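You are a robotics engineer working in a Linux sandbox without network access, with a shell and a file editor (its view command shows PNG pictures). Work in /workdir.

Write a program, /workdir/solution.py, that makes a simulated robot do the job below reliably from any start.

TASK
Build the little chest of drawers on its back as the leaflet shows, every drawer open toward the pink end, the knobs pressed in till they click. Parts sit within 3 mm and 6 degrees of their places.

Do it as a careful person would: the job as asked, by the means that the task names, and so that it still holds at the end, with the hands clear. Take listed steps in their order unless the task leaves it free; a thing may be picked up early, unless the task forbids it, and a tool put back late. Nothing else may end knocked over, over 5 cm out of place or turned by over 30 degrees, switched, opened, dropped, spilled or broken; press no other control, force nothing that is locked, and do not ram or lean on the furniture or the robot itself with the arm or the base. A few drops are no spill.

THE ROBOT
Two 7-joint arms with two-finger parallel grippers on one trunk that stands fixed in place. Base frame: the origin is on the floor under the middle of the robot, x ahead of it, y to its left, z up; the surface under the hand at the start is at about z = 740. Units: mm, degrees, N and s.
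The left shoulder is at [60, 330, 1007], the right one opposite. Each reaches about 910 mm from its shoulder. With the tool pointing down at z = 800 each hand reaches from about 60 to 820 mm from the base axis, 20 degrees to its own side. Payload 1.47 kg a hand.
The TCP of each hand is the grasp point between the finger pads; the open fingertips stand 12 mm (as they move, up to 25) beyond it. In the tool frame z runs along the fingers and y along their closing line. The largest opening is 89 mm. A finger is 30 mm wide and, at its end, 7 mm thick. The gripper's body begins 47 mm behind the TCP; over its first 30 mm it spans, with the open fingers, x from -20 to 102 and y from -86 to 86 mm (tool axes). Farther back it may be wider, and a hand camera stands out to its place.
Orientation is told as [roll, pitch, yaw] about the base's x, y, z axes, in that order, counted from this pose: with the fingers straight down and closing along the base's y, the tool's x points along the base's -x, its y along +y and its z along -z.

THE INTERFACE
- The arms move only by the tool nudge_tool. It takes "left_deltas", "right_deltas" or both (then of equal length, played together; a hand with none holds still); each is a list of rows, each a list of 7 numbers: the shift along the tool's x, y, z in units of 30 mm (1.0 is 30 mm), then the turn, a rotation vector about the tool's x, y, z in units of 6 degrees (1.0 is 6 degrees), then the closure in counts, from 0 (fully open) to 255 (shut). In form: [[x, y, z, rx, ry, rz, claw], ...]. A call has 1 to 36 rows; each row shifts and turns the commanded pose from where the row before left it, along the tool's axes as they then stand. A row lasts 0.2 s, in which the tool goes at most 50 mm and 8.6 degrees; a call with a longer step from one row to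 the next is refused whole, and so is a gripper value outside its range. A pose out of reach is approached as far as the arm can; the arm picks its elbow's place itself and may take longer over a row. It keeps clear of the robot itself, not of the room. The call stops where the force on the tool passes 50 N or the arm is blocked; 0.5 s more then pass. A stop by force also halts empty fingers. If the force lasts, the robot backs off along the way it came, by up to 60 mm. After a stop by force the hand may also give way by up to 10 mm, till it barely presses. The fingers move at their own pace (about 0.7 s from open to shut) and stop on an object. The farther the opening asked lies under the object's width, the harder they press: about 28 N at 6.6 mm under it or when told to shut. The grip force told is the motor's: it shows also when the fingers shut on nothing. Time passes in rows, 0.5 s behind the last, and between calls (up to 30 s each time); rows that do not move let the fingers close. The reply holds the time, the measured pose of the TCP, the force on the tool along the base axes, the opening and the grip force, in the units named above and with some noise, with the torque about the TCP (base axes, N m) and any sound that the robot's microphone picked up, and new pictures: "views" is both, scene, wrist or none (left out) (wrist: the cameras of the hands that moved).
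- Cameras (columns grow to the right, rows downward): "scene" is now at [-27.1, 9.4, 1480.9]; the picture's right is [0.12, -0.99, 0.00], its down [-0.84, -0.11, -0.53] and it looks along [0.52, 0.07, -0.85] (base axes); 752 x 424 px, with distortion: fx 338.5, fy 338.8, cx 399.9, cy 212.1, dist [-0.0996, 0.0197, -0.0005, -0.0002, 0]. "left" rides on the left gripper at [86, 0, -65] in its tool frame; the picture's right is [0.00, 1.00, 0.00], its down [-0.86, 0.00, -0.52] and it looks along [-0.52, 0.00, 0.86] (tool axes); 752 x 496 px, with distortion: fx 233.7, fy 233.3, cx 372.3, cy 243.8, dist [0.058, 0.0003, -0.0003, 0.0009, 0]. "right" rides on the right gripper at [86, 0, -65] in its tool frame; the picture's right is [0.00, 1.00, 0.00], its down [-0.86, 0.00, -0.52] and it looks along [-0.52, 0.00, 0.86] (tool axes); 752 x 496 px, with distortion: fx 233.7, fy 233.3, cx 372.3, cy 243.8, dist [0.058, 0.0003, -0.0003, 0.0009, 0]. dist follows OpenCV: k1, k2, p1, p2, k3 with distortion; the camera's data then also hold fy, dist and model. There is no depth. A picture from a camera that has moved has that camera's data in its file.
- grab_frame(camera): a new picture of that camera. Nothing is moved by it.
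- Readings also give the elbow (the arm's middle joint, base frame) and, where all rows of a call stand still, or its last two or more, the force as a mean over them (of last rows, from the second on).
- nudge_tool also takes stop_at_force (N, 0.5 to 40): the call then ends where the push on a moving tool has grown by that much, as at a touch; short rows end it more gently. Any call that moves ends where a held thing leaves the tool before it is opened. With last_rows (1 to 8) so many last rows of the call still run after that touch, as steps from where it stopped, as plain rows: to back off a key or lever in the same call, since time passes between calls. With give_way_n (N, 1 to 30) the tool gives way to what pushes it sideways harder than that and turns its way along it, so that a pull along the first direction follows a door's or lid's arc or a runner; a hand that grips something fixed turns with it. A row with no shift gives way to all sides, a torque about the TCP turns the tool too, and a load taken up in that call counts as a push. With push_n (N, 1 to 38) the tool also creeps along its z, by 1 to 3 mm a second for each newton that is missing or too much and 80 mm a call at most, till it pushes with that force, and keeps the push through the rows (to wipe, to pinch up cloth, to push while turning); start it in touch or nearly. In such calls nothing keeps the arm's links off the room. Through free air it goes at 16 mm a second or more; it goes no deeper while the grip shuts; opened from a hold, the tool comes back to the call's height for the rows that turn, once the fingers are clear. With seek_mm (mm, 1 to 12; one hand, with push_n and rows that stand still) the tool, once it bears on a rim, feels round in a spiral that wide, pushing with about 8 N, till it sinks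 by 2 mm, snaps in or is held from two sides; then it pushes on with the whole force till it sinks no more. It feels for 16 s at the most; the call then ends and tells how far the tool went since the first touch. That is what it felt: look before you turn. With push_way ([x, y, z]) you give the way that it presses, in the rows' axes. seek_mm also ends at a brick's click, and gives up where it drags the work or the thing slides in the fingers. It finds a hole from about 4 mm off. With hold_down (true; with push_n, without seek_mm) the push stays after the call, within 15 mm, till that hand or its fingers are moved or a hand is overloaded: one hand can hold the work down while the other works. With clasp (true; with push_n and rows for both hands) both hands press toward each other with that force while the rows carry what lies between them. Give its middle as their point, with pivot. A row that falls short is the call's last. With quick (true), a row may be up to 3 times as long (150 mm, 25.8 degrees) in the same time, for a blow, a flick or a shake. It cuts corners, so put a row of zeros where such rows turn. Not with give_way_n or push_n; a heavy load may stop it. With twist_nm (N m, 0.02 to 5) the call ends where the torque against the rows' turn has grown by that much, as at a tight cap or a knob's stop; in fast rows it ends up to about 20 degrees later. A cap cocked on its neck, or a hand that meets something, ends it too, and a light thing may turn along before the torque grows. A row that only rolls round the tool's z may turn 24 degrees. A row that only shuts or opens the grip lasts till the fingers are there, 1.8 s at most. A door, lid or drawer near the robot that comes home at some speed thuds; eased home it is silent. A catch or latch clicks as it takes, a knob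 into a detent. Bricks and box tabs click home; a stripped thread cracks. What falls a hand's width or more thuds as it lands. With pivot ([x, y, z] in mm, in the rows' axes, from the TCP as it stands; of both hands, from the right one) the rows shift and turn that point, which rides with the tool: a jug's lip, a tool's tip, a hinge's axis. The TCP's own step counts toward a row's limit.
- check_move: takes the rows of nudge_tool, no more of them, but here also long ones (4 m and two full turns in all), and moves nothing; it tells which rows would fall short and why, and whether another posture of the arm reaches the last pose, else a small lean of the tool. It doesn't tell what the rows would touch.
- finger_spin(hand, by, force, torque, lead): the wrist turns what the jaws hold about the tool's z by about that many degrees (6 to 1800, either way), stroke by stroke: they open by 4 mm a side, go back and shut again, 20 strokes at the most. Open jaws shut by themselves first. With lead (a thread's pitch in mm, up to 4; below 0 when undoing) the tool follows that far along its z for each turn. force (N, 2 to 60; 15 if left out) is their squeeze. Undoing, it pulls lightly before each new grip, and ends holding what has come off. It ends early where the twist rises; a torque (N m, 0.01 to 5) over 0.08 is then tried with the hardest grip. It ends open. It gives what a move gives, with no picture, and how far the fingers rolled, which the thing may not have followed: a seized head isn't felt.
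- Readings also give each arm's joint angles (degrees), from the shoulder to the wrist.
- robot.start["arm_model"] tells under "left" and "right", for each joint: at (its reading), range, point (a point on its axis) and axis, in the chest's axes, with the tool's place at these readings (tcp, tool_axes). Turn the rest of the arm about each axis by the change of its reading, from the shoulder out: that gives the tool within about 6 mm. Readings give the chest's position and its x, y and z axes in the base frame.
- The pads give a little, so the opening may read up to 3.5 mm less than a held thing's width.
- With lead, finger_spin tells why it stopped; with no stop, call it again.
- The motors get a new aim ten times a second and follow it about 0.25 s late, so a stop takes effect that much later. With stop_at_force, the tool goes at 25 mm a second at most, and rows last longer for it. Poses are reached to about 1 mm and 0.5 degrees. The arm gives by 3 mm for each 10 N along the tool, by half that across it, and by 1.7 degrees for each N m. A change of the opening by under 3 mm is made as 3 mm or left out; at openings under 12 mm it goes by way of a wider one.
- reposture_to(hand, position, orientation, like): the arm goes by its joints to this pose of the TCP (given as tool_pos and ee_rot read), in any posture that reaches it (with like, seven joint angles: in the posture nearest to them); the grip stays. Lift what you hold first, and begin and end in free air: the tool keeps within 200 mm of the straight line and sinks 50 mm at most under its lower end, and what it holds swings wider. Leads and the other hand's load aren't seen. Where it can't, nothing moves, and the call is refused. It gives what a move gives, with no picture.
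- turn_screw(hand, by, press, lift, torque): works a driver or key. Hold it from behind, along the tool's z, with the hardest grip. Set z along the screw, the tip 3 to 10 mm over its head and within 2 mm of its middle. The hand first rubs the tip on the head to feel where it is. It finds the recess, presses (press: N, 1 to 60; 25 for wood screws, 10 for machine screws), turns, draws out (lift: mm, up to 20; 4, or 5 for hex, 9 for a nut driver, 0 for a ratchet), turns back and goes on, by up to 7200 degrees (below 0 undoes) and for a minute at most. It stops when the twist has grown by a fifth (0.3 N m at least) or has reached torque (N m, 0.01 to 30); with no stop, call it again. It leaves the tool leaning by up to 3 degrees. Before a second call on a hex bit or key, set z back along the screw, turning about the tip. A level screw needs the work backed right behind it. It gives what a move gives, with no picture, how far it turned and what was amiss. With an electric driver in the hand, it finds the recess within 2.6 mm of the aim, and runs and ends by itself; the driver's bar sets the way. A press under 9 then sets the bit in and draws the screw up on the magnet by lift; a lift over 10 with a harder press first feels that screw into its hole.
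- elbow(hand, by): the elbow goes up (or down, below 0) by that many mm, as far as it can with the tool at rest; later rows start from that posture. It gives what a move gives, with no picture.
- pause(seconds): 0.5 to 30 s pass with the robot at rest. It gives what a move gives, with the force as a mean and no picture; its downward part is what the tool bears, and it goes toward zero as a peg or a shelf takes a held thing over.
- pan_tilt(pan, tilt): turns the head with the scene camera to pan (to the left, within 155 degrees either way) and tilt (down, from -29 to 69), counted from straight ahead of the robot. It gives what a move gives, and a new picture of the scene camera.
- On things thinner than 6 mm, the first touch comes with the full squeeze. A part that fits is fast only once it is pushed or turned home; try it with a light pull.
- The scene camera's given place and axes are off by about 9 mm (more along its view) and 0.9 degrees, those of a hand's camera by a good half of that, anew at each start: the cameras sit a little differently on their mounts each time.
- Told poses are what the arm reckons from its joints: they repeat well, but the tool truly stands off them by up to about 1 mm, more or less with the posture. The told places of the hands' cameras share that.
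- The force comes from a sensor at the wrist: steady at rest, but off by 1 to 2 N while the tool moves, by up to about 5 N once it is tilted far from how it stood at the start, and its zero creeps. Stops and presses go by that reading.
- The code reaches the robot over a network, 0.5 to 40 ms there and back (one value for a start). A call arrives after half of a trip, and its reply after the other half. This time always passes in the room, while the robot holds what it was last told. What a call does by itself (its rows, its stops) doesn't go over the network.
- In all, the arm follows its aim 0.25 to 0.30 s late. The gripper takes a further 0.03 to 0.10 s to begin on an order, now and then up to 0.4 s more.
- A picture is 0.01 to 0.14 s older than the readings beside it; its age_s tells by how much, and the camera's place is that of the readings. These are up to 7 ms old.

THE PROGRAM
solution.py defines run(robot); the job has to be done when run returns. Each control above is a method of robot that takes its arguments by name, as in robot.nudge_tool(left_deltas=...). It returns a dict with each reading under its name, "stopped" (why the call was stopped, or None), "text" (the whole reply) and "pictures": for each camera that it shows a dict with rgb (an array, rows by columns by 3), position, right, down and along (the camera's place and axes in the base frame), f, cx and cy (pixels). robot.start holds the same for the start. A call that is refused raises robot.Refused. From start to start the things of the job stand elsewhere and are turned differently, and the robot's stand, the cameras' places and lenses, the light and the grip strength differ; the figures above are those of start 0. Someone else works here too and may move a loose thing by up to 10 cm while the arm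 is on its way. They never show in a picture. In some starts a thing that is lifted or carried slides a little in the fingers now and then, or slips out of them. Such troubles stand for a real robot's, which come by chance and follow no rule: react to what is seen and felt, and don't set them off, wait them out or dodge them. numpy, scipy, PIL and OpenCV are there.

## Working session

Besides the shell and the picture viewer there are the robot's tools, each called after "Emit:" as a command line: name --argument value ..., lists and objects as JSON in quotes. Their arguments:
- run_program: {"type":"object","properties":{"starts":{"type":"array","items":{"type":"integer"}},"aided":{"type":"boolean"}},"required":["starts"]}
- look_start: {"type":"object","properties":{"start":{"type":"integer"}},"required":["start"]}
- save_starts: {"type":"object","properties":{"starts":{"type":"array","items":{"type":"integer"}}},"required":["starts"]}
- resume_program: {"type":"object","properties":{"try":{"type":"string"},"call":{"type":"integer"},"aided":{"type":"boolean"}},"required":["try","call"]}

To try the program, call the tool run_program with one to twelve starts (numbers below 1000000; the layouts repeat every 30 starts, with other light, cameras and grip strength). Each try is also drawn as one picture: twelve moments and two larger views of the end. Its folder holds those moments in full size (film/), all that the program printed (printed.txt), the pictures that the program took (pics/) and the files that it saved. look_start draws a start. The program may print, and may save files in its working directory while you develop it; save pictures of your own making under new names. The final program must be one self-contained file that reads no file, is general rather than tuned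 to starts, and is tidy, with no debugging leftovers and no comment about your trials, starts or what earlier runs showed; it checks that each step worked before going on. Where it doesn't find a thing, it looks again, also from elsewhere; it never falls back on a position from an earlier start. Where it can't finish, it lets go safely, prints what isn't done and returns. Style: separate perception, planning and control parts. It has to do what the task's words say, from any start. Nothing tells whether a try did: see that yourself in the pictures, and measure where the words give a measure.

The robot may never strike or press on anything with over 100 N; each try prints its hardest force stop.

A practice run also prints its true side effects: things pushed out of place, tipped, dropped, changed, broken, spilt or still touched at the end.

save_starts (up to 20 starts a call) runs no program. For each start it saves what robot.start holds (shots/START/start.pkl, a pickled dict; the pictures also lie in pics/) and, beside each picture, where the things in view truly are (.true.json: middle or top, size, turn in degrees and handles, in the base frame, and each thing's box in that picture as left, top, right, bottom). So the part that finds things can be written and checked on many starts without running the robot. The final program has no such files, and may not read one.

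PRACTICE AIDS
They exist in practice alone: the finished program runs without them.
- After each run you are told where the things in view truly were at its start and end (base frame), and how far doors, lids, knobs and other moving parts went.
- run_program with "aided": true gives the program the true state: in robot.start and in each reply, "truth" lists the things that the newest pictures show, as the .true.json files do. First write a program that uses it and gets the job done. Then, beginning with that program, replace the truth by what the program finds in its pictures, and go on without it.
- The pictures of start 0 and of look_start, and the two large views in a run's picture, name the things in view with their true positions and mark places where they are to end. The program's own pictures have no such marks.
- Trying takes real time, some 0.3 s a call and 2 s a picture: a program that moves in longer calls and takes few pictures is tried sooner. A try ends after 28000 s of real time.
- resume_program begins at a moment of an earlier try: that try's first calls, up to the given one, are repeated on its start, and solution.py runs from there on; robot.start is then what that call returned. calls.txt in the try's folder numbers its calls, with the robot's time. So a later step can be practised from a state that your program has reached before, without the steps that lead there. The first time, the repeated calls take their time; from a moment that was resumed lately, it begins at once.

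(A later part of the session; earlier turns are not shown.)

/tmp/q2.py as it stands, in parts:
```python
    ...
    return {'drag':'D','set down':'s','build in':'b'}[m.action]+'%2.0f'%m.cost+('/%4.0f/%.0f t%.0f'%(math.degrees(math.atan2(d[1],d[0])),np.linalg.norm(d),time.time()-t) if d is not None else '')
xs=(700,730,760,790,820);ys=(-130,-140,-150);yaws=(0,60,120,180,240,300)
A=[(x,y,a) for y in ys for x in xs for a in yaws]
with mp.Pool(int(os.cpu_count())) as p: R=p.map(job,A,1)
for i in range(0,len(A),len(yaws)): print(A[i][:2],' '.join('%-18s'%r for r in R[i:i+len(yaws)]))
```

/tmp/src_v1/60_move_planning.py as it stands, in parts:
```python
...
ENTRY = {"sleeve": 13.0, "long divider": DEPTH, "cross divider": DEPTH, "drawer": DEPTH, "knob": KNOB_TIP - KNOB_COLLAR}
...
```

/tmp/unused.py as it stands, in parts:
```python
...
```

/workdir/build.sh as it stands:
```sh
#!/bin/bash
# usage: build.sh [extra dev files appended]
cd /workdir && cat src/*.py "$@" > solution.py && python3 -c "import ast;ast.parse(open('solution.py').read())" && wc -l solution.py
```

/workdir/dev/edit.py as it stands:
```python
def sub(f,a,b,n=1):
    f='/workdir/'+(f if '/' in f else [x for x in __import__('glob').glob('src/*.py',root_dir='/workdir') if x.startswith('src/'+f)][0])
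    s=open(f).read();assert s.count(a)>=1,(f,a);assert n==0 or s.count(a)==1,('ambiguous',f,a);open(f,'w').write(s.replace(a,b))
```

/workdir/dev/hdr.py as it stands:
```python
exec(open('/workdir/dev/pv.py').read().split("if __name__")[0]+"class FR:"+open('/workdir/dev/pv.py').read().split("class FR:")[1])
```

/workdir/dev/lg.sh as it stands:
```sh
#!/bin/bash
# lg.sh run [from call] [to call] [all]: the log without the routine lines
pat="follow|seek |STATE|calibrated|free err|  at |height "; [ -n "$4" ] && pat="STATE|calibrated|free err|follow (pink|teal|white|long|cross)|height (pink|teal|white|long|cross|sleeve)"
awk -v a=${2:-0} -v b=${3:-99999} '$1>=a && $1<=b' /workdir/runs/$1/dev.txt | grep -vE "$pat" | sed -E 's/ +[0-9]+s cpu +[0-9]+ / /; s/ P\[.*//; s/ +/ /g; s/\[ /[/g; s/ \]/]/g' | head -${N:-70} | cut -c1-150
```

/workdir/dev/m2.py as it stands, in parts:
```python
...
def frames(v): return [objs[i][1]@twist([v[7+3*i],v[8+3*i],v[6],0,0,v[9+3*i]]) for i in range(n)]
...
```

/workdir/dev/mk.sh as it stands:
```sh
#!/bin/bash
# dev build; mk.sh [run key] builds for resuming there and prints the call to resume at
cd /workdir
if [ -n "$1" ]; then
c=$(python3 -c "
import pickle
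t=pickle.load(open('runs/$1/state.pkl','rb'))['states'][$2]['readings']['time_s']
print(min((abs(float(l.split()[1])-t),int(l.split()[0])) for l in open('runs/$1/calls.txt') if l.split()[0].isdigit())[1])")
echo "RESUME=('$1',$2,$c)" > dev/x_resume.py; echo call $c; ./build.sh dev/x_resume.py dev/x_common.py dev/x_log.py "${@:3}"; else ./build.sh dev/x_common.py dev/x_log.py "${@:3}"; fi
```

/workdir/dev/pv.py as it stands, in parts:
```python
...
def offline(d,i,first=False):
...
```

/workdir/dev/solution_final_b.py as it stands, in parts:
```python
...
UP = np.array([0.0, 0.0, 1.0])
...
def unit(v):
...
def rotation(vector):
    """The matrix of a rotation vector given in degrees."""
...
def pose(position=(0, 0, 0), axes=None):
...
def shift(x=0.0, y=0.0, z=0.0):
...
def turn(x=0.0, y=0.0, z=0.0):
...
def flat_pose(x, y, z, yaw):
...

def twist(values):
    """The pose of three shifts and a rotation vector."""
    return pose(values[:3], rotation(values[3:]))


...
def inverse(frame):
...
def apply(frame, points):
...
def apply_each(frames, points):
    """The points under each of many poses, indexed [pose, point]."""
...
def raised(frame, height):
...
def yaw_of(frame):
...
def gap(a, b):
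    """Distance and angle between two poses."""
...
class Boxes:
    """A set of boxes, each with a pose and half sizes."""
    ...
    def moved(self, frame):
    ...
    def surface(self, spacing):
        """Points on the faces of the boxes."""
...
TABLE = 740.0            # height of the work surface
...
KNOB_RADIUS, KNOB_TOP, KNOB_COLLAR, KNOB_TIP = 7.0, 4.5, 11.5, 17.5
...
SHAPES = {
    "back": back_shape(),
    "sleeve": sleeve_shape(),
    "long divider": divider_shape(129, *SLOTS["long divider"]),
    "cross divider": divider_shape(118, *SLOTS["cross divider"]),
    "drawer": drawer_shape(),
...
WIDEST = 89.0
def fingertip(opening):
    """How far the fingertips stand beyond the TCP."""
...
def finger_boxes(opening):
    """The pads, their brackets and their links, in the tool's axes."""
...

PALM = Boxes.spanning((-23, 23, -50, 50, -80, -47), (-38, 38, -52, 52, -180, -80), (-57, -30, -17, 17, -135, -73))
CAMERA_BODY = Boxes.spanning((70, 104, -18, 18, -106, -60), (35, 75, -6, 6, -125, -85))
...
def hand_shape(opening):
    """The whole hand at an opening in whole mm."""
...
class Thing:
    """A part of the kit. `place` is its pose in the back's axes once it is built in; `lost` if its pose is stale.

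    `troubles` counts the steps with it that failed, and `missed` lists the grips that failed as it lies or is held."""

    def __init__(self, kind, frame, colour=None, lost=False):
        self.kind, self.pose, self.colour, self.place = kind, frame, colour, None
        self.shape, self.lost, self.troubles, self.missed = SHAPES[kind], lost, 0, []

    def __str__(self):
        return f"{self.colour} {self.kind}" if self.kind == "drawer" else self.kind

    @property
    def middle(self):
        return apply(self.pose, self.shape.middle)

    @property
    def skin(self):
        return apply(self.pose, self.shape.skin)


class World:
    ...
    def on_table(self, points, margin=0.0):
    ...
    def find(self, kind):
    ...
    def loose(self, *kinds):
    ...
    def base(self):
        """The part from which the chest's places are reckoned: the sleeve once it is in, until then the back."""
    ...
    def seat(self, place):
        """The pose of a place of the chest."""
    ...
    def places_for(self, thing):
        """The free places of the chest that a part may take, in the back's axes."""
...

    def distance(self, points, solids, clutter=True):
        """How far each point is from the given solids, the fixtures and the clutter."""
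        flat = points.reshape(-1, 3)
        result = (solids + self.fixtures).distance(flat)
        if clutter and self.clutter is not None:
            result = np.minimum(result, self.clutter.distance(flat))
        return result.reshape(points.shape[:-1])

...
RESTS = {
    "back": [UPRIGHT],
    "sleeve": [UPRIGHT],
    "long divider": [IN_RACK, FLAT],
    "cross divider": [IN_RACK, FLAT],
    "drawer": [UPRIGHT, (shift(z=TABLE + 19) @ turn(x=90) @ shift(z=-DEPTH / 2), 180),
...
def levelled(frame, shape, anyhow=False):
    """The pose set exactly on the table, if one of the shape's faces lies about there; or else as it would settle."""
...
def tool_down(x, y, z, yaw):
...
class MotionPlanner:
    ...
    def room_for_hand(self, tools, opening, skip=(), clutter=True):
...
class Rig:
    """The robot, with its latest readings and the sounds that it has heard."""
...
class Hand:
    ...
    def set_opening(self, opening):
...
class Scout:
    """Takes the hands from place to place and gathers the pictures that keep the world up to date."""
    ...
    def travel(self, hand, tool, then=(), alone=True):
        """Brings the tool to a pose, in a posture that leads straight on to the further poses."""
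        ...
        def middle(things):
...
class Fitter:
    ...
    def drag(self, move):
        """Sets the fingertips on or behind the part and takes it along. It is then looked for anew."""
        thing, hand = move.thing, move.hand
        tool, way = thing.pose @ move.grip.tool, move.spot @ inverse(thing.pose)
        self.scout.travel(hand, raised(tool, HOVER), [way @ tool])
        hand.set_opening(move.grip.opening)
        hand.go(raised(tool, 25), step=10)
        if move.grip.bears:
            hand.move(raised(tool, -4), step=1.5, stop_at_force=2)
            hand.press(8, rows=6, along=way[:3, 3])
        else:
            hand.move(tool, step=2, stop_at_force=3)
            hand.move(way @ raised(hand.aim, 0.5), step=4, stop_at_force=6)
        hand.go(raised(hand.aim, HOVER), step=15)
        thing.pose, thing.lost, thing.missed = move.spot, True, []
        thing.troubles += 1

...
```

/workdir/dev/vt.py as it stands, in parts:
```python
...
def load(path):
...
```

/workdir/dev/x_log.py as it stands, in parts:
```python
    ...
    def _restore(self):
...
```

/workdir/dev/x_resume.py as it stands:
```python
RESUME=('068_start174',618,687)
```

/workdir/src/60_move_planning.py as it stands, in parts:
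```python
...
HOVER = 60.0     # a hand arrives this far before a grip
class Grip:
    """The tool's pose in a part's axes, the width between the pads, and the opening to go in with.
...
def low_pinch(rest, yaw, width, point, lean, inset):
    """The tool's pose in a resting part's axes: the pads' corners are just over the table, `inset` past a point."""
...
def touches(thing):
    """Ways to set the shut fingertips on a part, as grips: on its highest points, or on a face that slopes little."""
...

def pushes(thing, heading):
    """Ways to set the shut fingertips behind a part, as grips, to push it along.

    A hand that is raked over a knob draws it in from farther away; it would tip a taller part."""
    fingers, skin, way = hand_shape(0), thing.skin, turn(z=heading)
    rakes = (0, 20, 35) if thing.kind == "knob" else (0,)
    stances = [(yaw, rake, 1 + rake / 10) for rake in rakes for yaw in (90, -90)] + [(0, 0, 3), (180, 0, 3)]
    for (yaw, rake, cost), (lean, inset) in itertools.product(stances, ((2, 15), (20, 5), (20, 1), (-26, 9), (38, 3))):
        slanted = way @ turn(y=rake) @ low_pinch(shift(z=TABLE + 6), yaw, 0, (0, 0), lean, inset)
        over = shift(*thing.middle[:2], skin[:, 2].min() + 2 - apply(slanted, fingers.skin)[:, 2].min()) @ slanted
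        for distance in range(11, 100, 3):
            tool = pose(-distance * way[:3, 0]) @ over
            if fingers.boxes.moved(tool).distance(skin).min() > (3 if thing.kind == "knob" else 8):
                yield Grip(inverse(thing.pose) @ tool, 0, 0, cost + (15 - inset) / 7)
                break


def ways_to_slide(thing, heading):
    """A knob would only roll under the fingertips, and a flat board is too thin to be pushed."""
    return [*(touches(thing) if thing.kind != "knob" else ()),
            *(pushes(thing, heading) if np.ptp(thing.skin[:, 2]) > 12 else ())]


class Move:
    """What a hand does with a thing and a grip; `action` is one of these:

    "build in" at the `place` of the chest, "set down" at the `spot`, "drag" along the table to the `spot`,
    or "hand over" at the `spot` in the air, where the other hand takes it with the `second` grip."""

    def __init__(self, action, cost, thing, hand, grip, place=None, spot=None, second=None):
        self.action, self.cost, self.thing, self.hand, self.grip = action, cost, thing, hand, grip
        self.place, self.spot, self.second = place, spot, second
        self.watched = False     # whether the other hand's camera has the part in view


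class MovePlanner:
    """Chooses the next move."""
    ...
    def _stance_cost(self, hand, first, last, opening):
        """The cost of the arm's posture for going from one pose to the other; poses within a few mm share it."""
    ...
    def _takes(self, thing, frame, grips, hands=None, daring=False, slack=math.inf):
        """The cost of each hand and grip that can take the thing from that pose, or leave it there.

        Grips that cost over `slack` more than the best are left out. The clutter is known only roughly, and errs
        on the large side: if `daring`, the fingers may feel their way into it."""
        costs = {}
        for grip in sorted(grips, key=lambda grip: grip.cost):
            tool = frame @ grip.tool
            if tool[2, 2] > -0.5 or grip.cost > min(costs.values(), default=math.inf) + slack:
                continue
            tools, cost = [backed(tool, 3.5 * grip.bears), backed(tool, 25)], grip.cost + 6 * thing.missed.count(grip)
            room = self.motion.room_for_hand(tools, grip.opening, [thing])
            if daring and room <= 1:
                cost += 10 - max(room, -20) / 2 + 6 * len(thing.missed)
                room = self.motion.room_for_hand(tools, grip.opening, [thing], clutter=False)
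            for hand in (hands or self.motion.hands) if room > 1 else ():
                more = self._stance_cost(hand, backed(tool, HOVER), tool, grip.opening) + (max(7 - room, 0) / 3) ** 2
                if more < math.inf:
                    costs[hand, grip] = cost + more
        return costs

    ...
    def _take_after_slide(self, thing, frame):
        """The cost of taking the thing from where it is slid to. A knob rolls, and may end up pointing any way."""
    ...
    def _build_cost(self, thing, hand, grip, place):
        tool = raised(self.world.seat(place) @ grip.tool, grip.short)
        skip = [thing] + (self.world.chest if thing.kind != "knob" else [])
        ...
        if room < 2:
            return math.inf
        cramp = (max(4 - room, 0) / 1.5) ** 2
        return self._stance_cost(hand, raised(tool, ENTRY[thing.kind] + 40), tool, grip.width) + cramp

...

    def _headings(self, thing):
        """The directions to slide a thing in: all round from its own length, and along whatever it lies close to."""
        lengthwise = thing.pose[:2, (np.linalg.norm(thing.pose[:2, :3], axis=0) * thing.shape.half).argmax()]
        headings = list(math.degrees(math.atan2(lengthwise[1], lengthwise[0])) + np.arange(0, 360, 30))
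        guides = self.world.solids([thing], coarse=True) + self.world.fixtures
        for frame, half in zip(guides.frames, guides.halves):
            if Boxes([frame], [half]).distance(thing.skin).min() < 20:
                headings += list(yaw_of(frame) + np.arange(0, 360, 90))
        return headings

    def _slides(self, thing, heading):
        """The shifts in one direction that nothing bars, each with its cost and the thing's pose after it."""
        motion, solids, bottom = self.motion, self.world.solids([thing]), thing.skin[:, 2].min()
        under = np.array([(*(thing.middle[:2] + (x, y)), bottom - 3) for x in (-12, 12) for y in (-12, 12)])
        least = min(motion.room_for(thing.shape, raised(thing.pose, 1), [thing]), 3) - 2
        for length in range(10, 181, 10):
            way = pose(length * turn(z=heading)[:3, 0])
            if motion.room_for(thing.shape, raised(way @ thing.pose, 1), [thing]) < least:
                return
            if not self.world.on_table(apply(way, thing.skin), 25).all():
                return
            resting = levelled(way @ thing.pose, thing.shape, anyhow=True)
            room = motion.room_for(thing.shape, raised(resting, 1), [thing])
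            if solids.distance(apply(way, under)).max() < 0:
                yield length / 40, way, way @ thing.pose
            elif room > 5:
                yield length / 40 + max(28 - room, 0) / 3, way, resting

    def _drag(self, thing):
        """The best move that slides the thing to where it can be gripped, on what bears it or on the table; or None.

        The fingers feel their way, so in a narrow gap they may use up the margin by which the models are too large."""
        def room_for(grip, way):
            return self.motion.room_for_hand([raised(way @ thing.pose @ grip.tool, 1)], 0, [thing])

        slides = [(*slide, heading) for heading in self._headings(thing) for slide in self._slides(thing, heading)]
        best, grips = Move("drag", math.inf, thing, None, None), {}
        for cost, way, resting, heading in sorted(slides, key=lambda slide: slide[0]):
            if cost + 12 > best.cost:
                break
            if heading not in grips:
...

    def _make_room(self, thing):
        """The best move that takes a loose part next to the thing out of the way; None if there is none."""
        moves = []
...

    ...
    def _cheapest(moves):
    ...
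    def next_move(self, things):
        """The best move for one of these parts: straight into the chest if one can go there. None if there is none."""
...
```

```bash
cd /workdir && cat > /tmp/e1.py <<'E'
exec(open('/workdir/dev/edit.py').read())
import re
f='/workdir/src/60_move_planning.py';s=open(f).read()
a=s.index('def pushes(');b=s.index('class Move:')
s=s[:a]+'''def pushes(thing, heading):
    """Ways to set the shut fingertips behind a part, as grips, to push it along. A flat board is too thin for that."""
    level, way = shift(*thing.middle[:2], thing.skin[:, 2].min() + 7), turn(z=heading)[:2, 0]
    leans = ((2, 15), (20, 5), (20, 1), (-26, 9), (38, 3)) if np.ptp(thing.skin[:, 2]) > 12 else ()
    for yaw, (lean, inset) in itertools.product((90, -90, 0, 180), leans):
        for distance in range(11, 100, 3):
            tool = level @ low_pinch(shift(z=TABLE + 6), heading + yaw, 0, -distance * way, lean, inset)
            if hand_shape(0).boxes.moved(tool).distance(thing.skin).min() > 8:
                yield Grip(inverse(thing.pose) @ tool, 0, 0, 1 + 2 * (yaw % 180 == 0) + (15 - inset) / 7)
                break


@functools.lru_cache(maxsize=None)
def prods(yaw, lean, rake):
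    """Poses of the shut hand from which it meets a knob's head at the origin when it goes along x, and their costs.

    It leans to the side and is raked forward by the given angles. The cost tells how squarely it meets the head."""
    slanted = turn(y=rake) @ turn(x=lean) @ tool_down(0, 0, fingertip(0), yaw)
    points, tools, costs = apply(slanted, SHUT_FINGERS), [], []
    lines = np.array([(x, y, 0) for y in (0, -4, 4) for x in range(-20, 0, 2)])
    for height, aside in itertools.product((2, 5.5, 9), range(-18, 19, 3)):
        rise = height - KNOB_RADIUS - points[:, 2].min()
        tool = shift(-points[points[:, 2] + rise < KNOB_RADIUS, 0].max(), aside, rise) @ slanted
        misses = hand_shape(0).boxes.moved(tool).distance(lines).reshape(3, -1).min(1)
        if misses[0] < 2.5:
            tools.append(tool)
            costs.append(0.4 * np.maximum(misses + 1, 0).sum() + abs(aside) / 20 + height / 10)
    return np.array(tools), np.array(costs) + (1 if yaw % 180 else 3) + abs(lean) / 30 + abs(rake) / 10


def cramp(room):
    """The cost of feeling the way with so little room for the fingers."""
    return np.where(room > -2, np.maximum(8 - room, 0) / 2 + 4 * np.maximum(1.5 - room, 0), math.inf)


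'''+s[b:]
a=s.index('    def _headings(');b=s.index('    def _make_room(')
s=s[:a]+'''    def _headings(self, thing):
        """The directions to slide a thing in: all round from its own length, and along whatever it lies close to."""
        lengthwise = thing.pose[:2, (np.linalg.norm(thing.pose[:2, :3], axis=0) * thing.shape.half).argmax()]
        headings = list(math.degrees(math.atan2(lengthwise[1], lengthwise[0])) + np.arange(0, 360, 30))
        for frame in self.world.beside(thing, 20).frames:
            headings += list(yaw_of(frame) + np.arange(0, 360, 90))
        return sorted({round(heading) % 360 for heading in headings})

    def _slides(self, thing, heading):
        """The lengths of slide in one direction that nothing bars, each with its cost and the thing's pose after it."""
        motion, solids, bottom = self.motion, self.world.solids([thing]), thing.skin[:, 2].min()
        under = np.array([(*(thing.middle[:2] + (x, y)), bottom - 3) for x in (-12, 12) for y in (-12, 12)])
        least = min(motion.room_for(thing.shape, raised(thing.pose, 1), [thing]), 3) - 2
        small = thing.kind == "knob" and bottom < TABLE + 2
        for length in range(10, 181, 10):
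            way = glide(heading, length)
            if motion.room_for(thing.shape, raised(way @ thing.pose, 1), [thing]) < least:
                return
            if not self.world.on_table(apply(way, thing.skin), 25).all():
                return
            resting = levelled(way @ thing.pose, thing.shape, anyhow=True)
            room = motion.room_for(thing.shape, raised(resting, 1), [thing])
            if solids.distance(apply(way, under)).max() < 0:
                yield length / 40, length, way @ thing.pose
            elif length % 20 == 0 if small else room > 5:
                yield length / 40 + max(28 - room, 0) / 3, length, resting

    def _prods(self, knob, heading):
        """The best ways to set the shut fingertips behind a knob, as grips: slanted to fit a gap, or to reach far."""
        frame, beside, found = flat_pose(*knob.pose[:3, 3], heading), self.world.beside(knob, 50), []
        frame = frame @ shift(x=apply(inverse(frame), knob.skin)[:, 0].min() - 3)
        for slant in itertools.product((0, 90, 180, 270), (0, 12, -12, 25, -25, 38, -38), (0, 20, 35, -20)):
            tools, costs = prods(*slant)
            rooms = np.full(len(tools), math.inf)
            for ahead in (0, 10, 20):
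                points = apply_each(frame @ shift(x=ahead) @ tools[rooms > -2], SHUT_FINGERS).reshape(-1, 3)
                distances = np.minimum(beside.distance(points), self.world.clutter.distance(points))
                rooms[rooms > -2] = np.minimum(rooms[rooms > -2], distances.reshape(-1, len(SHUT_FINGERS)).min(1))
            best = np.argmin(costs + cramp(rooms))
            if rooms[best] > -2:
                room = min(rooms[best], self.motion.room_for_hand([frame @ tools[best]], 0, [knob]))
                found.append(Grip(inverse(knob.pose) @ frame @ tools[best], 0, 0, costs[best] + cramp(room) / 2))
        return sorted(found, key=lambda grip: grip.cost)[:30]

    def _drag(self, thing):
        """The best move that slides the thing to where it can be gripped, on what bears it or on the table; or None.

        The fingers feel their way, so in a narrow gap they may use up the margin by which the models are too large.
        They shun the poses from which they have tried it before."""
        @functools.lru_cache(maxsize=None)
        def ways(heading):
            grips = self._prods(thing, heading) if thing.kind == "knob" else [*touches(thing), *pushes(thing, heading)]
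            for grip, earlier in itertools.product(grips, thing.shoves):
                grip.cost += max(8 - np.dot(gap(thing.pose @ grip.tool, earlier), (0.25, 0.1)), 0)
            return sorted(grips, key=lambda grip: grip.cost)

        @functools.lru_cache(maxsize=None)
        def least_room(grip, heading, length):
            before = least_room(grip, heading, length - (5 if length <= 20 else 10)) if length else math.inf
            tool = raised(glide(heading, length) @ thing.pose @ grip.tool, 1)
            return min(before, self.motion.room_for_hand([tool], 0, [thing])) if before > -2 else before

        def slide(heading, length, limit):
            """The cheapest move for one slide, if it costs less than the limit."""
            way, move = glide(heading, length), None
            for grip, hand in itertools.product(ways(heading), self.motion.hands):
                tool, cost = thing.pose @ grip.tool, grip.cost
                for part in (0, length):
                    cost = grip.cost + cramp(least_room(grip, heading, part)) if cost < limit else cost
                cost += self._stance_cost(hand, raised(tool, HOVER), way @ tool, 0) if cost < limit else 0
                if cost < limit:
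                    move, limit = Move("drag", cost, thing, hand, grip, spot=way @ thing.pose), cost
            return move

        options = [(*option, heading) for heading in self._headings(thing) for option in self._slides(thing, heading)]
        best = None
        for cost, length, resting, heading in sorted(options, key=lambda option: option[0]):
            limit = (best.cost if best else math.inf) - cost - 6
            move = slide(heading, length, limit) if limit > 6 else None
            if move:
                move.cost += cost + 6 + self._take_after_slide(thing, resting)
                best = self._cheapest([best, move])
        return best

'''+s[b:]
s=s.replace('''        cramp = (max(4 - room, 0) / 1.5) ** 2
        return self._stance_cost(hand, raised(tool, ENTRY[thing.kind] + 40), tool, grip.width) + cramp''','''        tightness = (max(4 - room, 0) / 1.5) ** 2
        return self._stance_cost(hand, raised(tool, ENTRY[thing.kind] + 40), tool, grip.width) + tightness''')
open(f,'w').write(s)
sub('60','''        on the large side: if `daring`, the fingers may feel their way into it."""
        costs = {}
''','''        on the large side: if `daring`, the fingers may feel their way into it, and graze what is next to a thing
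        that has given trouble."""
        costs, needed = {}, -0.5 if daring and thing.troubles else 1
''')
sub('60','if room > 1 else ():','if room > needed else ():')
sub('10','''def twist(values):''','''def glide(heading, length):
    """A level shift."""
    return pose(length * rotation((0, 0, heading))[:, 0])


def twist(values):''')
sub('20','''PALM = Boxes''','''def finger_points():
    """Points on the shut fingers, close together near their tips."""
    dense, sparse = finger_boxes(0).surface(5.0), finger_boxes(0).surface(20.0)
    points = np.vstack([dense[dense[:, 2] > fingertip(0) - 16], sparse[sparse[:, 2] > fingertip(0) - 63]])
    return points[np.abs(points[:, 1]) > 6]


SHUT_FINGERS = finger_points()
PALM = Boxes''')
sub('25','''    `troubles` counts the steps with it that failed, and `missed` lists the grips that failed as it lies or is held."""
''','''    `troubles` counts the steps with it that failed, `missed` lists the grips that failed as it lies or is held,
    and `shoves` the tool's poses from which it was to be slid along."""
''')
sub('25','self.shape, self.lost, self.troubles, self.missed = SHAPES[kind], lost, 0, []','self.shape, self.lost, self.troubles, self.missed, self.shoves = SHAPES[kind], lost, 0, [], []')
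sub('25','''    def distance(self, points, solids, clutter=True):''','''    def beside(self, thing, reach):
        """The hulls of the things and the fixtures within reach of a thing, but for what is built into the sleeve."""
        inner = [t for t in self.chest if t.kind not in ("back", "sleeve")]
        boxes = self.solids([thing, *inner], coarse=True) + self.fixtures
        near = [Boxes([frame], [half]).distance(thing.skin).min() < reach
                for frame, half in zip(boxes.frames, boxes.halves)]
        return Boxes(boxes.frames[near], boxes.halves[near])

    def distance(self, points, solids, clutter=True):''')
sub('85','''        self.scout.travel(hand, raised(tool, HOVER), [way @ tool])
        hand.set_opening(move.grip.opening)
''','''        thing.shoves.append(tool)
        hand.set_opening(move.grip.opening)
        self.scout.travel(hand, raised(tool, HOVER), [way @ tool])
''')
E
python3 /tmp/e1.py; ./build.sh; cat > /tmp/q7.py <<'E'
exec(open('/workdir/dev/hdr.py').read())
import time
print(len(SHUT_FINGERS))
P,w,mo,pl=offline('071_start179',142)
k=w.loose('knob')[0];k.lost=False
def desc(m):
    if m is None: return None
    tool=k.pose@m.grip.tool;s='%s %s c%.1f g%.1f'%(m.action,m.hand.side,m.cost,m.grip.cost)
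    if m.action=='drag':
        d=m.spot[:2,3]-k.pose[:2,3];s+=' way %.0f/%.0f'%(math.degrees(math.atan2(d[1],d[0])),np.linalg.norm(d))
        s+=' rooms %s'%np.round([mo.room_for_hand([shift(*(unit(d)*l))@tool],0,[k]) for l in range(0,41,10)],1)
    return s+' tip %s z%s x%s'%(apply(tool,(0,0,24.2)).round(),tool[:3,2],tool[:3,0])
for case in (0,1):
    if case: k.pose=flat_pose(0,0,0,0)@RESTS['knob'][0][0];a=rotation((0,0,-12))[:,0];k.pose=pose(np.array([699,104,747])+6.5*a,np.array([UP,np.cross(a,UP),a]).T)
    k.shoves=[];k.troubles=1
    for i in range(3):
        t=time.time();m=pl.next_move([k]);print(desc(m),'t%.0f'%(time.time()-t))
        if m is None: break
        (k.shoves.append(k.pose@m.grip.tool) if m.action=='drag' else k.missed.append(m.grip))
E
python3 /tmp/q7.py
```

```text
3078 solution.py
186
drag left c25.9 g14.8 way -114/80 rooms [1.  1.8 2.2 2.8 4.8] tip [690. 107. 758.] z[ 0.6   0.3  -0.74] x[ 0.73 -0.59  0.35] t23
drag left c25.9 g14.8 way -114/80 rooms [1.  1.8 2.2 2.8 4.8] tip [690. 107. 758.] z[ 0.6   0.3  -0.74] x[-0.73  0.59 -0.35] t17
set down left c28.0 g4.1 tip [658.  83. 745.] z[-0.21 -0.02 -0.98] x[ 0.97  0.1  -0.21] t18
drag left c22.1 g8.3 way 180/120 rooms [1.5 1.3 1.3 1.2 1.2] tip [730. 103. 751.] z[ 0.34 -0.   -0.94] x[ 0.94 -0.    0.34] t13
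drag left c22.1 g10.1 way -178/100 rooms [3.7 1.  1.  1.  1. ] tip [731. 107. 752.] z[ 0.33  0.22 -0.92] x[-0.94 -0.03 -0.34] t12
drag right c25.9 g10.9 way -178/100 rooms [1.3 0.6 0.5 1.3 1.1] tip [726. 112. 757.] z[ 0.25  0.62 -0.74] x[-0.24  0.78  0.58] t17
```

```bash
cd /workdir && dev/mk.sh 071_start179 569
```

```text
call 569
3249 solution.py
```

Emit:
resume_program --try "071_start179" --call 569 --aided true

```text
start 179: the program ran to its end; ended at 1364 s after 154 calls; force stops 0; side effects: none; picture: runs/072_start179/film.png
truly, at the start (base frame, mm): gold chest back middle [692.0, 191.0, 748.0], turned 2.0 degrees; blue chest sleeve middle [488.0, 244.0, 770.0], turned -161.0 degrees; two-slot divider middle [639.0, 400.0, 776.0], turned -90.0 degrees; one-slot divider middle [676.0, 400.0, 776.0], turned -90.0 degrees; one-slot divider middle [712.0, 400.0, 776.0], turned -90.0 degrees; pink little drawer middle [455.0, 76.0, 770.0], turned 94.0 degrees; pink little drawer middle [535.0, 46.0, 770.0], turned -98.0 degrees; white little drawer middle [425.0, -20.0, 770.0], turned 34.0 degrees; white little drawer middle [566.0, -34.0, 770.0], turned 14.0 degrees; teal little drawer middle [470.0, -165.0, 770.0], turned 30.0 degrees; teal little drawer middle [557.0, -158.0, 770.0], turned -78.0 degrees; drawer knob middle [630.0, -12.0, 747.0], turned 120.0 degrees; drawer knob middle [596.0, 217.0, 747.0], turned 86.0 degrees; drawer knob middle [634.0, 28.0, 747.0], turned -156.0 degrees; drawer knob middle [716.0, -205.0, 747.0], turned -169.0 degrees; drawer knob middle [606.0, -84.0, 747.0], turned 2.0 degrees
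truly, at the end (base frame, mm): gold chest back middle [696.0, 191.0, 748.0], turned 2.0 degrees; blue chest sleeve middle [697.0, 190.0, 773.0], turned -178.0 degrees; two-slot divider middle [697.0, 190.0, 773.0], turned 92.0 degrees; one-slot divider middle [696.0, 211.0, 773.0], turned 2.0 degrees; one-slot divider middle [698.0, 168.0, 773.0], turned 2.0 degrees; pink little drawer middle [670.0, 146.0, 773.0], turned 1.0 degrees; pink little drawer middle [729.0, 147.0, 773.0], turned 2.0 degrees; white little drawer middle [668.0, 189.0, 773.0], turned 2.0 degrees; white little drawer middle [727.0, 190.0, 773.0], turned 2.0 degrees; teal little drawer middle [725.0, 234.0, 773.0], turned 2.0 degrees; teal little drawer middle [667.0, 232.0, 773.0], turned 1.0 degrees; drawer knob middle [729.0, 147.0, 808.0], turned -100.0 degrees; drawer knob middle [667.0, 232.0, 808.0], turned -10.0 degrees; drawer knob middle [668.0, 189.0, 808.0], turned -103.0 degrees; drawer knob middle [670.0, 146.0, 808.0], turned 171.0 degrees; drawer knob middle [725.0, 234.0, 808.0], turned 112.0 degrees
The chest is built.
```

```bash
cd /workdir && N=45 dev/lg.sh $(ls runs | tail -1) 0 9999 | grep -v anyhow; cat > dev/x_r179.py <<'E'

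def _Ri4(self,robot):
    class W:
        start={**_R['readings'],**robot.start};Refused=robot.Refused
        def __getattr__(s,k): return getattr(robot,k)
    _Ri(self,W());_state['rig']=self
Rig.__init__=_Ri4
def _restore2(self):
    _restore(self)
    j=_state['job'];w=j.world
    for x in j.rig.hands: x.aim=x.tool;x.claw=255*(1-x.opening/WIDEST) if x.opening>8 else 255
    K=w.find('knob')
    for k in K: k.place=None
    for t in w.chest: t.pose=shift(-2,0)@t.pose
    for k,p in zip(K,[(668,190),(669,148),(727,192),(667,234),(725,235)]):
        k.place=min(w.places_for(k),key=lambda pl:np.linalg.norm(w.seat(pl)[:2,3]-p));k.pose=w.seat(k.place);k.lost=False
    K[-1].pose=shift(699,104)@RESTS['knob'][0][0];K[-1].lost=True;K[-1].troubles=1
Scout.survey=_restore2
E
echo "RESUME=('071_start179',569,655)" > dev/x_resume.py; ./build.sh dev/x_resume.py dev/x_common.py dev/x_log.py dev/x_r179.py
```

```text
 574 p1 PLAN drag knob [669.76 83.88 747.] left g- c29.8 spot [636.54 17.26 747.]
 575 p1 shut 0.0 g23.0
 580 p1 guard 6 stop err[20.06 44.89 1.63 0.27 -0.28 0.32] F[-0.2 2.4 1.6]
 600 p6 PLAN drag knob [669.72 71.48 747.] right g- c19.5 spot [640.83 -39.23 747.]
 601 p6 shut 0.0 g22.9
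 624 p11 PLAN drag knob [669.03 18.87 747.] right g- c15.6 spot [665.78 -155.5 747.]
 625 p11 shut 0.0 g18.7
 632 p11 guard 6 stop err[0.22 123.61 -0.3 -0.2 0.2 0.] F[0.5 -0.4 -0.1]
 649 p16 PLAN drag knob [668.3 -28.88 747.] right g- c12.7 spot [664.3 -163.76 747.]
 650 p16 shut 0.0 g22.3
 655 p16 guard 6 stop err[0.6 114.1 1.8 -0. 0. 0.1] F[0.8 -0.4 -0.2]
 672 p21 PLAN set down knob [667.74 -47.96 747.] right g22 c16.9 spot [435. -115. 747.]
 681 p23 shut 15.5 g20.9
 685 p24 held1 knob d[0.28 -0.85 -0.06 0. -0. 0.] terr [0.25 0.3 -0.13] 88.0
 688 p24 guard 3 stop err[-0.41 -0.44 2.1 0.12 0.07 -0.02] F[0.2 -0.6 -0.4]
 692 p25 PLAN build in knob [438.7 -120.2 747.] right g0 c0.0 place [-29.5 -43.] -90
 701 p27 shut 13.6 g19.3
 706 p28 held1 knob d[0.06 0.47 0.53 -0. -0. -0.] terr [0.12 0.04 -0.7] 126.4
 708 p29 held1 knob d[-0.05 -0.26 -0.39 0. -0. -0.] terr [-0.12 -0.96 -0.1] 126.4
 711 p29 HEARD ['snap']
 711 p29 STOP nudge_tool stopped in row 3 (right hand): it sank and bears again, or is held from two sides; the commanded pose is now the measured one
 711 p29 press 15 {'seek_mm': 2} d[0.8 0.2 -8.5] F[0.3 -1.2 1.7]
 723 p31 END 407 MB ['rack', 'strip']
3267 solution.py
```

Emit:
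resume_program --try "070_start179" --call 655 --aided true

```text
start 179: the program ran to its end; ended at 1476 s after 120 calls; force stops 0; side effects: none; picture: runs/073_start179/film.png
truly, at the start (base frame, mm): gold chest back middle [692.0, 191.0, 748.0], turned 2.0 degrees; blue chest sleeve middle [488.0, 244.0, 770.0], turned -161.0 degrees; two-slot divider middle [639.0, 400.0, 776.0], turned -90.0 degrees; one-slot divider middle [676.0, 400.0, 776.0], turned -90.0 degrees; one-slot divider middle [712.0, 400.0, 776.0], turned -90.0 degrees; pink little drawer middle [455.0, 76.0, 770.0], turned 94.0 degrees; pink little drawer middle [535.0, 46.0, 770.0], turned -98.0 degrees; white little drawer middle [425.0, -20.0, 770.0], turned 34.0 degrees; white little drawer middle [566.0, -34.0, 770.0], turned 14.0 degrees; teal little drawer middle [470.0, -165.0, 770.0], turned 30.0 degrees; teal little drawer middle [557.0, -158.0, 770.0], turned -78.0 degrees; drawer knob middle [630.0, -12.0, 747.0], turned 120.0 degrees; drawer knob middle [596.0, 217.0, 747.0], turned 86.0 degrees; drawer knob middle [634.0, 28.0, 747.0], turned -156.0 degrees; drawer knob middle [716.0, -205.0, 747.0], turned -169.0 degrees; drawer knob middle [606.0, -84.0, 747.0], turned 2.0 degrees
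truly, at the end (base frame, mm): gold chest back middle [697.0, 191.0, 748.0], turned 2.0 degrees; blue chest sleeve middle [697.0, 191.0, 773.0], turned 1.0 degrees; two-slot divider middle [697.0, 191.0, 773.0], turned -89.0 degrees; one-slot divider middle [697.0, 212.0, 773.0], turned 2.0 degrees; one-slot divider middle [698.0, 170.0, 773.0], turned 1.0 degrees; pink little drawer middle [670.0, 146.0, 773.0], turned 1.0 degrees; pink little drawer middle [728.0, 149.0, 773.0], turned 1.0 degrees; white little drawer middle [727.0, 192.0, 773.0], turned 2.0 degrees; white little drawer middle [668.0, 190.0, 773.0], turned 2.0 degrees; teal little drawer middle [725.0, 235.0, 773.0], turned 1.0 degrees; teal little drawer middle [667.0, 234.0, 773.0], turned 1.0 degrees; drawer knob middle [668.0, 190.0, 808.0], turned -83.0 degrees; drawer knob middle [728.0, 149.0, 808.0], turned 43.0 degrees; drawer knob middle [670.0, 146.0, 808.0], turned -119.0 degrees; drawer knob middle [727.0, 192.0, 808.0], turned 73.0 degrees; drawer knob middle [725.0, 235.0, 808.0], turned 106.0 degrees
The chest is built.
```

```bash
cd /workdir && N=45 dev/lg.sh $(ls runs | tail -1) 0 9999 | grep -v anyhow
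```

```text
 671 p4 PLAN drag knob [699.07 104.69 747.] right g- c26.7 spot [552.84 100.46 747.]
 672 p4 shut 0.0 g22.8
 698 p9 PLAN drag knob [660.16 96.92 747.] right g- c20.9 spot [596.57 77.48 747.]
 723 p14 PLAN set down knob [608.19 89.37 747.] left g44 c12.2 spot [435. -115. 747.]
 731 p16 shut 22.0 g22.0
 735 p17 held1 knob d[0.25 0. 0.01 0. -0. -0.] terr [-0.39 0.47 0.1] 90.8
 738 p17 guard 3 stop err[-0.05 -0.3 1.8 -0.1 0.1 0.3] F[-0.4 0.7 0.3]
 742 p18 PLAN build in knob [435. -121.5 747.] right g0 c0.0 place [29.5 -43.] -105
 752 p20 shut 13.6 g24.1
 757 p21 held1 knob d[0.05 0.16 0.4 -0. -0. -0.] terr [-0.49 -0.73 -0.3] 156.0
 759 p22 held1 knob d[-0.04 0.19 -0.36 0. -0. 0.] terr [-0.39 -1.03 -1.1] 156.0
 762 p22 HEARD ['snap']
 762 p22 STOP nudge_tool stopped in row 3 (right hand): it sank and bears again, or is held from two sides; the commanded pose is now the measured one
 762 p22 press 15 {'seek_mm': 2} d[1. 0.7 -2.5] F[0.8 -1.6 2.1]
 775 p24 END 403 MB ['rack', 'strip']
```

```bash
cd /workdir && cat > /tmp/e1.py <<'E'
exec(open('/workdir/dev/edit.py').read())
sub('60','''        frame, beside, found = flat_pose(*knob.pose[:3, 3], heading), self.world.beside(knob, 50), []
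        frame = frame @ shift(x=apply(inverse(frame), knob.skin)[:, 0].min() - 3)
''','''        frame, beside, found = flat_pose(*knob.pose[:3, 3], heading), self.world.beside(knob, 50), []
        rear, _, bottom = apply(inverse(frame), knob.skin).min(0)
        frame = frame @ shift(rear - 3, 0, bottom + KNOB_RADIUS)
''')
sub('60','''            limit = (best.cost if best else math.inf) - cost - 6
''','''            cost += 6 + 2 * len(thing.shoves)
            limit = (best.cost if best else math.inf) - cost
''')
sub('60','move.cost += cost + 6 + self._take','move.cost += cost + self._take')
E
python3 /tmp/e1.py; ./build.sh; cat > dev/cov2.py <<'E'
exec(open('/workdir/dev/hdr.py').read())
import time,collections
# knobs rolled against whatever stops them
runs='040_start10 040_start14 040_start19 040_start8 041_start15 042_start22 043_start21 045_start20 056_start1009 071_start179 068_start174 045_start6'.split()[int(sys.argv[1])::2]
rg=np.random.default_rng(int(sys.argv[1]));C=collections.Counter()
for d in runs:
    ex=pickle.load(open('runs/'+d+'/log.pkl','rb'))[1];S=ex['snap']
    ok=[s for s in S if sum(k=='drawer' and pl is not None for k,c,F,pl,l in s[2])==6 and sum(k=='knob' and pl is None for k,c,F,pl,l in s[2])>=2]
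    P,w,mo,pl=offline(d,ok[-1][0])
    K=w.loose('knob')
    for k in K: k.lost=True
    k=K[0];k.lost=False;k.troubles=1;n=0;T=[]
    while n<int(sys.argv[2]):
        c=w.base.middle;h=rg.uniform(0,360)
        k.pose=flat_pose(c[0]+rg.uniform(-150,150),c[1]+rg.uniform(-250,150),0,h+rg.choice((0,180))+rg.normal(0,25))@pose(axes=turn(z=90-math.degrees(math.atan2(*RESTS['knob'][0][0][1::-1,2])))[:3,:3])@RESTS['knob'][0][0]
        r=mo.room_for(k.shape,raised(k.pose,1),[k]);run=0
        if r<0.5: continue
        while r>0.3 and run<150:
            s=max(r,0.5);run+=s;k.pose=glide(h,s)@k.pose;r=mo.room_for(k.shape,raised(k.pose,1),[k])
        if r>0.3 or not w.on_table(k.middle,30): continue
        n+=1;t=time.time();m=pl.next_move([k]);C[m and m.action]+=1;T.append(round(time.time()-t))
        if m is None or m.cost>35: print(d,k.middle[:2].round(),'yaw %.0f'%math.degrees(math.atan2(-k.pose[1,2],-k.pose[0,2])),'fix %.0f'%w.fixtures.distance(k.skin).min(),{str(o):round(o.shape.hull.moved(o.pose).distance(k.skin).min()) for o in w.things if o.kind in('rack','strip','back') and not o.lost and o.shape.hull.moved(o.pose).distance(k.skin).min()<50},m and (m.action,round(float(m.cost))),flush=True)
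    print(d,dict(C),T,flush=True)
E
export OMP_NUM_THREADS=1 OPENBLAS_NUM_THREADS=1; (timeout 570 python3 dev/cov2.py 0 7 > /tmp/c0.txt 2>&1 &  timeout 570 python3 dev/cov2.py 1 7 > /tmp/c1.txt 2>&1; wait); cat /tmp/c0.txt /tmp/c1.txt
```

```text
3080 solution.py
040_start10 {'set down': 3, 'drag': 4} [14, 9, 11, 10, 14, 34, 9]
040_start19 {'set down': 5, 'drag': 9} [10, 7, 11, 62, 16, 10, 7]
041_start15 {'set down': 7, 'drag': 13, 'build in': 1} [12, 14, 11, 2, 8, 9, 19]
043_start21 {'set down': 10, 'drag': 15, 'build in': 3} [44, 30, 12, 7, 12, 3, 6]
056_start1009 {'set down': 11, 'drag': 19, 'build in': 5} [14, 10, 15, 14, 8, 6, 2]
068_start174 {'set down': 15, 'drag': 21, 'build in': 6} [11, 8, 4, 10, 13, 7, 15]
040_start14 {'set down': 2, 'drag': 5} [19, 12, 17, 57, 9, 6, 36]
040_start8 {'set down': 5, 'drag': 8, 'build in': 1} [9, 12, 24, 11, 10, 10, 3]
042_start22 {'set down': 7, 'drag': 12, 'build in': 2} [4, 7, 8, 5, 12, 12, 11]
045_start20 {'set down': 7, 'drag': 17, 'build in': 4} [13, 12, 20, 9, 14, 8, 13]
071_start179 {'set down': 9, 'drag': 21, 'build in': 5} [9, 11, 15, 11, 6, 37, 2]
```

```bash
cd /workdir && cat > dev/cov3.py <<'E'
exec(open('/workdir/dev/hdr.py').read())
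import time,collections
old={};exec(open('dev/solution_final_a.py').read(),old)
rg=np.random.default_rng(5)
for d in ('045_start6','056_start1009','071_start179'):
    ex=pickle.load(open('runs/'+d+'/log.pkl','rb'))[1];S=ex['snap']
    ok=[s for s in S if sum(k=='long divider' and pl is not None for k,c,F,pl,l in s[2])==1]
    P,w,mo,pl=offline(d,ok[0][0]);po=old['MovePlanner'](w,mo)
    for kind in ('cross divider','drawer'):
        k=w.loose(kind)[0];F0=k.pose;n=0
        while n<6:
            c=w.base.middle
            k.pose=levelled(flat_pose(c[0]+rg.uniform(-180,150),c[1]+rg.uniform(-200,200),800,rg.uniform(0,360))@turn(x=90 if kind!='drawer' else 0),k.shape,anyhow=True)
            r=mo.room_for(k.shape,raised(k.pose,1),[k])
            if not 0<r<3: continue
            n+=1;out=[]
            for p in (po,pl):
                t=time.time();m=p._drag(k);out.append('%s t%.0f'%(m and '%.1f %s %s'%(m.cost,m.grip.bears,(m.spot-k.pose)[:2,3].round()),time.time()-t))
            print(kind,out,flush=True)
        k.pose=F0
E
sed -i 's/xs=(700,730,760,790,820);ys=(-130,-140,-150)/xs=(730,780,820);ys=(-125,-140)/; s/mp.Pool(int(os.cpu_count()))/mp.Pool(1)/; s/yaws=(0,60,120,180,240,300)/yaws=(0,120,180,240)/' /tmp/q2.py
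export OMP_NUM_THREADS=1 OPENBLAS_NUM_THREADS=1; (timeout 570 python3 dev/cov3.py > /tmp/c0.txt 2>&1 &  timeout 570 python3 /tmp/q2.py > /tmp/c1.txt 2>&1; wait); cat /tmp/c0.txt /tmp/c1.txt
```

```text
cross divider ['9.8 True [ 1. 30.] t2', '9.8 True [ 3. 30.] t2']
cross divider ['18.5 True [ 9. 18.] t2', '18.6 True [ 9. 18.] t1']
cross divider ['10.3 True [-40.  30.] t2', '10.3 True [-40.  30.] t2']
cross divider ['13.7 True [ -9. 130.] t4', '13.6 True [ -9. 130.] t2']
cross divider ['10.4 True [ 5. 50.] t3', '10.4 True [ 5. 50.] t2']
cross divider ['10.0 True [-31.  25.] t2', '10.0 True [-31.  25.] t2']
drawer ['8.5 True [29.  8.] t2', '8.5 True [29.  8.] t2']
drawer ['9.1 True [-90.  -0.] t2', '9.2 True [-90.   0.] t2']
drawer ['7.0 True [-29.   7.] t2', '7.0 True [-29.   7.] t2']
drawer ['9.0 True [21. 22.] t3', '9.0 True [21. 22.] t2']
drawer ['10.1 True [22. 34.] t3', '10.1 True [16. 25.] t2']
drawer ['6.9 True [-2. 30.] t3', '6.9 True [13. 27.] t2']
cross divider ['None t0', 'None t0']
cross divider ['9.8 True [-28.  11.] t2', '10.1 True [-19.  23.] t1']
cross divider ['10.2 True [-25.  17.] t2', '10.2 True [-25.  17.] t1']
cross divider ['10.0 True [-30.   3.] t3', '10.0 True [-30.   3.] t2']
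cross divider ['11.5 True [  9. 100.] t2', '11.5 True [  9. 100.] t1']
cross divider ['9.8 True [-24. -17.] t2', '9.8 True [-24. -18.] t1']
drawer ['6.8 True [-23.  20.] t3', '6.8 True [-23.  20.] t2']
drawer ['14.7 True [  6. -19.] t2', '14.7 True [  6. -19.] t2']
drawer ['11.0 True [  8. -18.] t3', '10.9 True [  8. -18.] t2']
drawer ['14.7 True [ 15. -13.] t2', '14.6 True [ 15. -13.] t1']
drawer ['12.0 True [ 8. 29.] t3', '12.0 True [ 8. 29.] t3']
drawer ['6.9 True [-15.  26.] t2', '6.9 True [-1. 30.] t2']
cross divider ['9.9 True [-29.  -6.] t1', '9.9 True [-29.  -6.] t1']
cross divider ['10.3 True [-50.  -4.] t2', '10.3 True [-50.   0.] t2']
cross divider ['9.8 True [-29.  -6.] t1', '9.8 True [-30.   1.] t1']
cross divider ['9.8 True [-29.   9.] t2', '9.8 True [-29.   9.] t2']
cross divider ['9.8 True [-23. -19.] t2', '9.8 True [-23. -19.] t1']
cross divider ['10.9 True [-70.   1.] t2', '10.8 True [-70.   1.] t1']
drawer ['None t12', 'None t9']
drawer ['6.9 True [-30.   3.] t3', '6.9 True [-30.   3.] t2']
drawer ['7.8 True [-70.  -2.] t2', '7.8 True [-70.  -1.] t2']
drawer ['6.8 True [11. 28.] t3', '6.8 True [11. 28.] t2']
drawer ['6.8 True [-10.  28.] t3', '6.8 True [ 5. 30.] t2']
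drawer ['9.3 True [-130.   10.] t2', '9.3 True [-130.    9.] t2']
1 [ 775.26 -155.72  747.  ]
(730, -125) D20/ -30/40 t13    D19/-178/40 t9     D23/-178/40 t10    D26/-178/40 t12   
(780, -125) D26/-178/80 t10    D21/-150/80 t5     D27/-178/80 t9     D31/-178/80 t6    
(820, -125) D28/-178/120 t8    D20/-150/100 t4    D29/-178/120 t9    D33/-178/120 t5   
(730, -140) b 4                b 3                s13                D15/ -30/40 t5    
(780, -140) D17/-150/40 t8     D14/-150/60 t4     s25                D18/-150/80 t5    
(820, -140) D17/-150/80 t8     D14/-150/100 t6    D16/-150/80 t4     D17/-150/80 t5    
```

```bash
cd /workdir && cat > /tmp/e1.py <<'E'
exec(open('/workdir/dev/edit.py').read())
sub('60','''        """The lengths of slide in one direction that nothing bars, each with its cost and the thing's pose after it."""
''','''        """The lengths of slide in one direction that nothing bars, each with its cost and the thing's pose after it.

        A part has to end clear of its neighbours; only a knob on the table may stay in touch with them."""
''')
sub('60','''        small = thing.kind == "knob" and bottom < TABLE + 2
''','''        may_touch = thing.kind == "knob" and bottom < TABLE + 2
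''')
sub('60','''            elif length % 20 == 0 if small else room > 5:''','''            elif (length % 20 == 0) if may_touch else (room > 5):''')
sub('60','''                tool, cost = thing.pose @ grip.tool, grip.cost
                for part in (0, length):
                    cost = grip.cost + cramp(least_room(grip, heading, part)) if cost < limit else cost
                cost += self._stance_cost(hand, raised(tool, HOVER), way @ tool, 0) if cost < limit else 0
''','''                if grip.cost >= limit or grip.cost + cramp(least_room(grip, heading, 0)) >= limit:
                    continue
                tool, cost = thing.pose @ grip.tool, grip.cost + cramp(least_room(grip, heading, length))
                if cost < limit:
                    cost += self._stance_cost(hand, raised(tool, HOVER), way @ tool, 0)
''')
E
python3 /tmp/e1.py; ./build.sh; awk 'length>120' solution.py; python3 /tmp/unused.py; md5sum solution.py; python3 /tmp/q7.py | cut -c1-100; grep -nE "open\(|pickle|truth" solution.py | head
```

```text
3083 solution.py
def run
cf7df4b630135defa19ffb2fd28064e3  solution.py
186
drag left c25.9 g14.8 way -114/80 rooms [1.  1.8 2.2 2.8 4.8] tip [690. 107. 758.] z[ 0.6   0.3  -0.
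drag left c27.9 g14.8 way -114/80 rooms [1.  1.8 2.2 2.8 4.8] tip [690. 107. 758.] z[ 0.6   0.3  -0.
set down left c28.0 g4.1 tip [658.  83. 745.] z[-0.21 -0.02 -0.98] x[ 0.97  0.1  -0.21] t20
drag left c22.1 g8.3 way 180/120 rooms [1.5 1.3 1.3 1.2 1.2] tip [730. 103. 751.] z[ 0.34 -0.   -0.9
drag left c24.1 g10.1 way -178/100 rooms [3.7 1.  1.  1.  1. ] tip [731. 107. 752.] z[ 0.33  0.22 -0
drag right c29.9 g10.9 way -178/100 rooms [1.3 0.6 0.5 1.3 1.1] tip [726. 112. 757.] z[ 0.25  0.62 -
```

```bash
cd /workdir && md5sum solution.py && wc -l solution.py && ./build.sh && md5sum solution.py
```

```text
cf7df4b630135defa19ffb2fd28064e3  solution.py
3083 solution.py
3083 solution.py
cf7df4b630135defa19ffb2fd28064e3  solution.py
```

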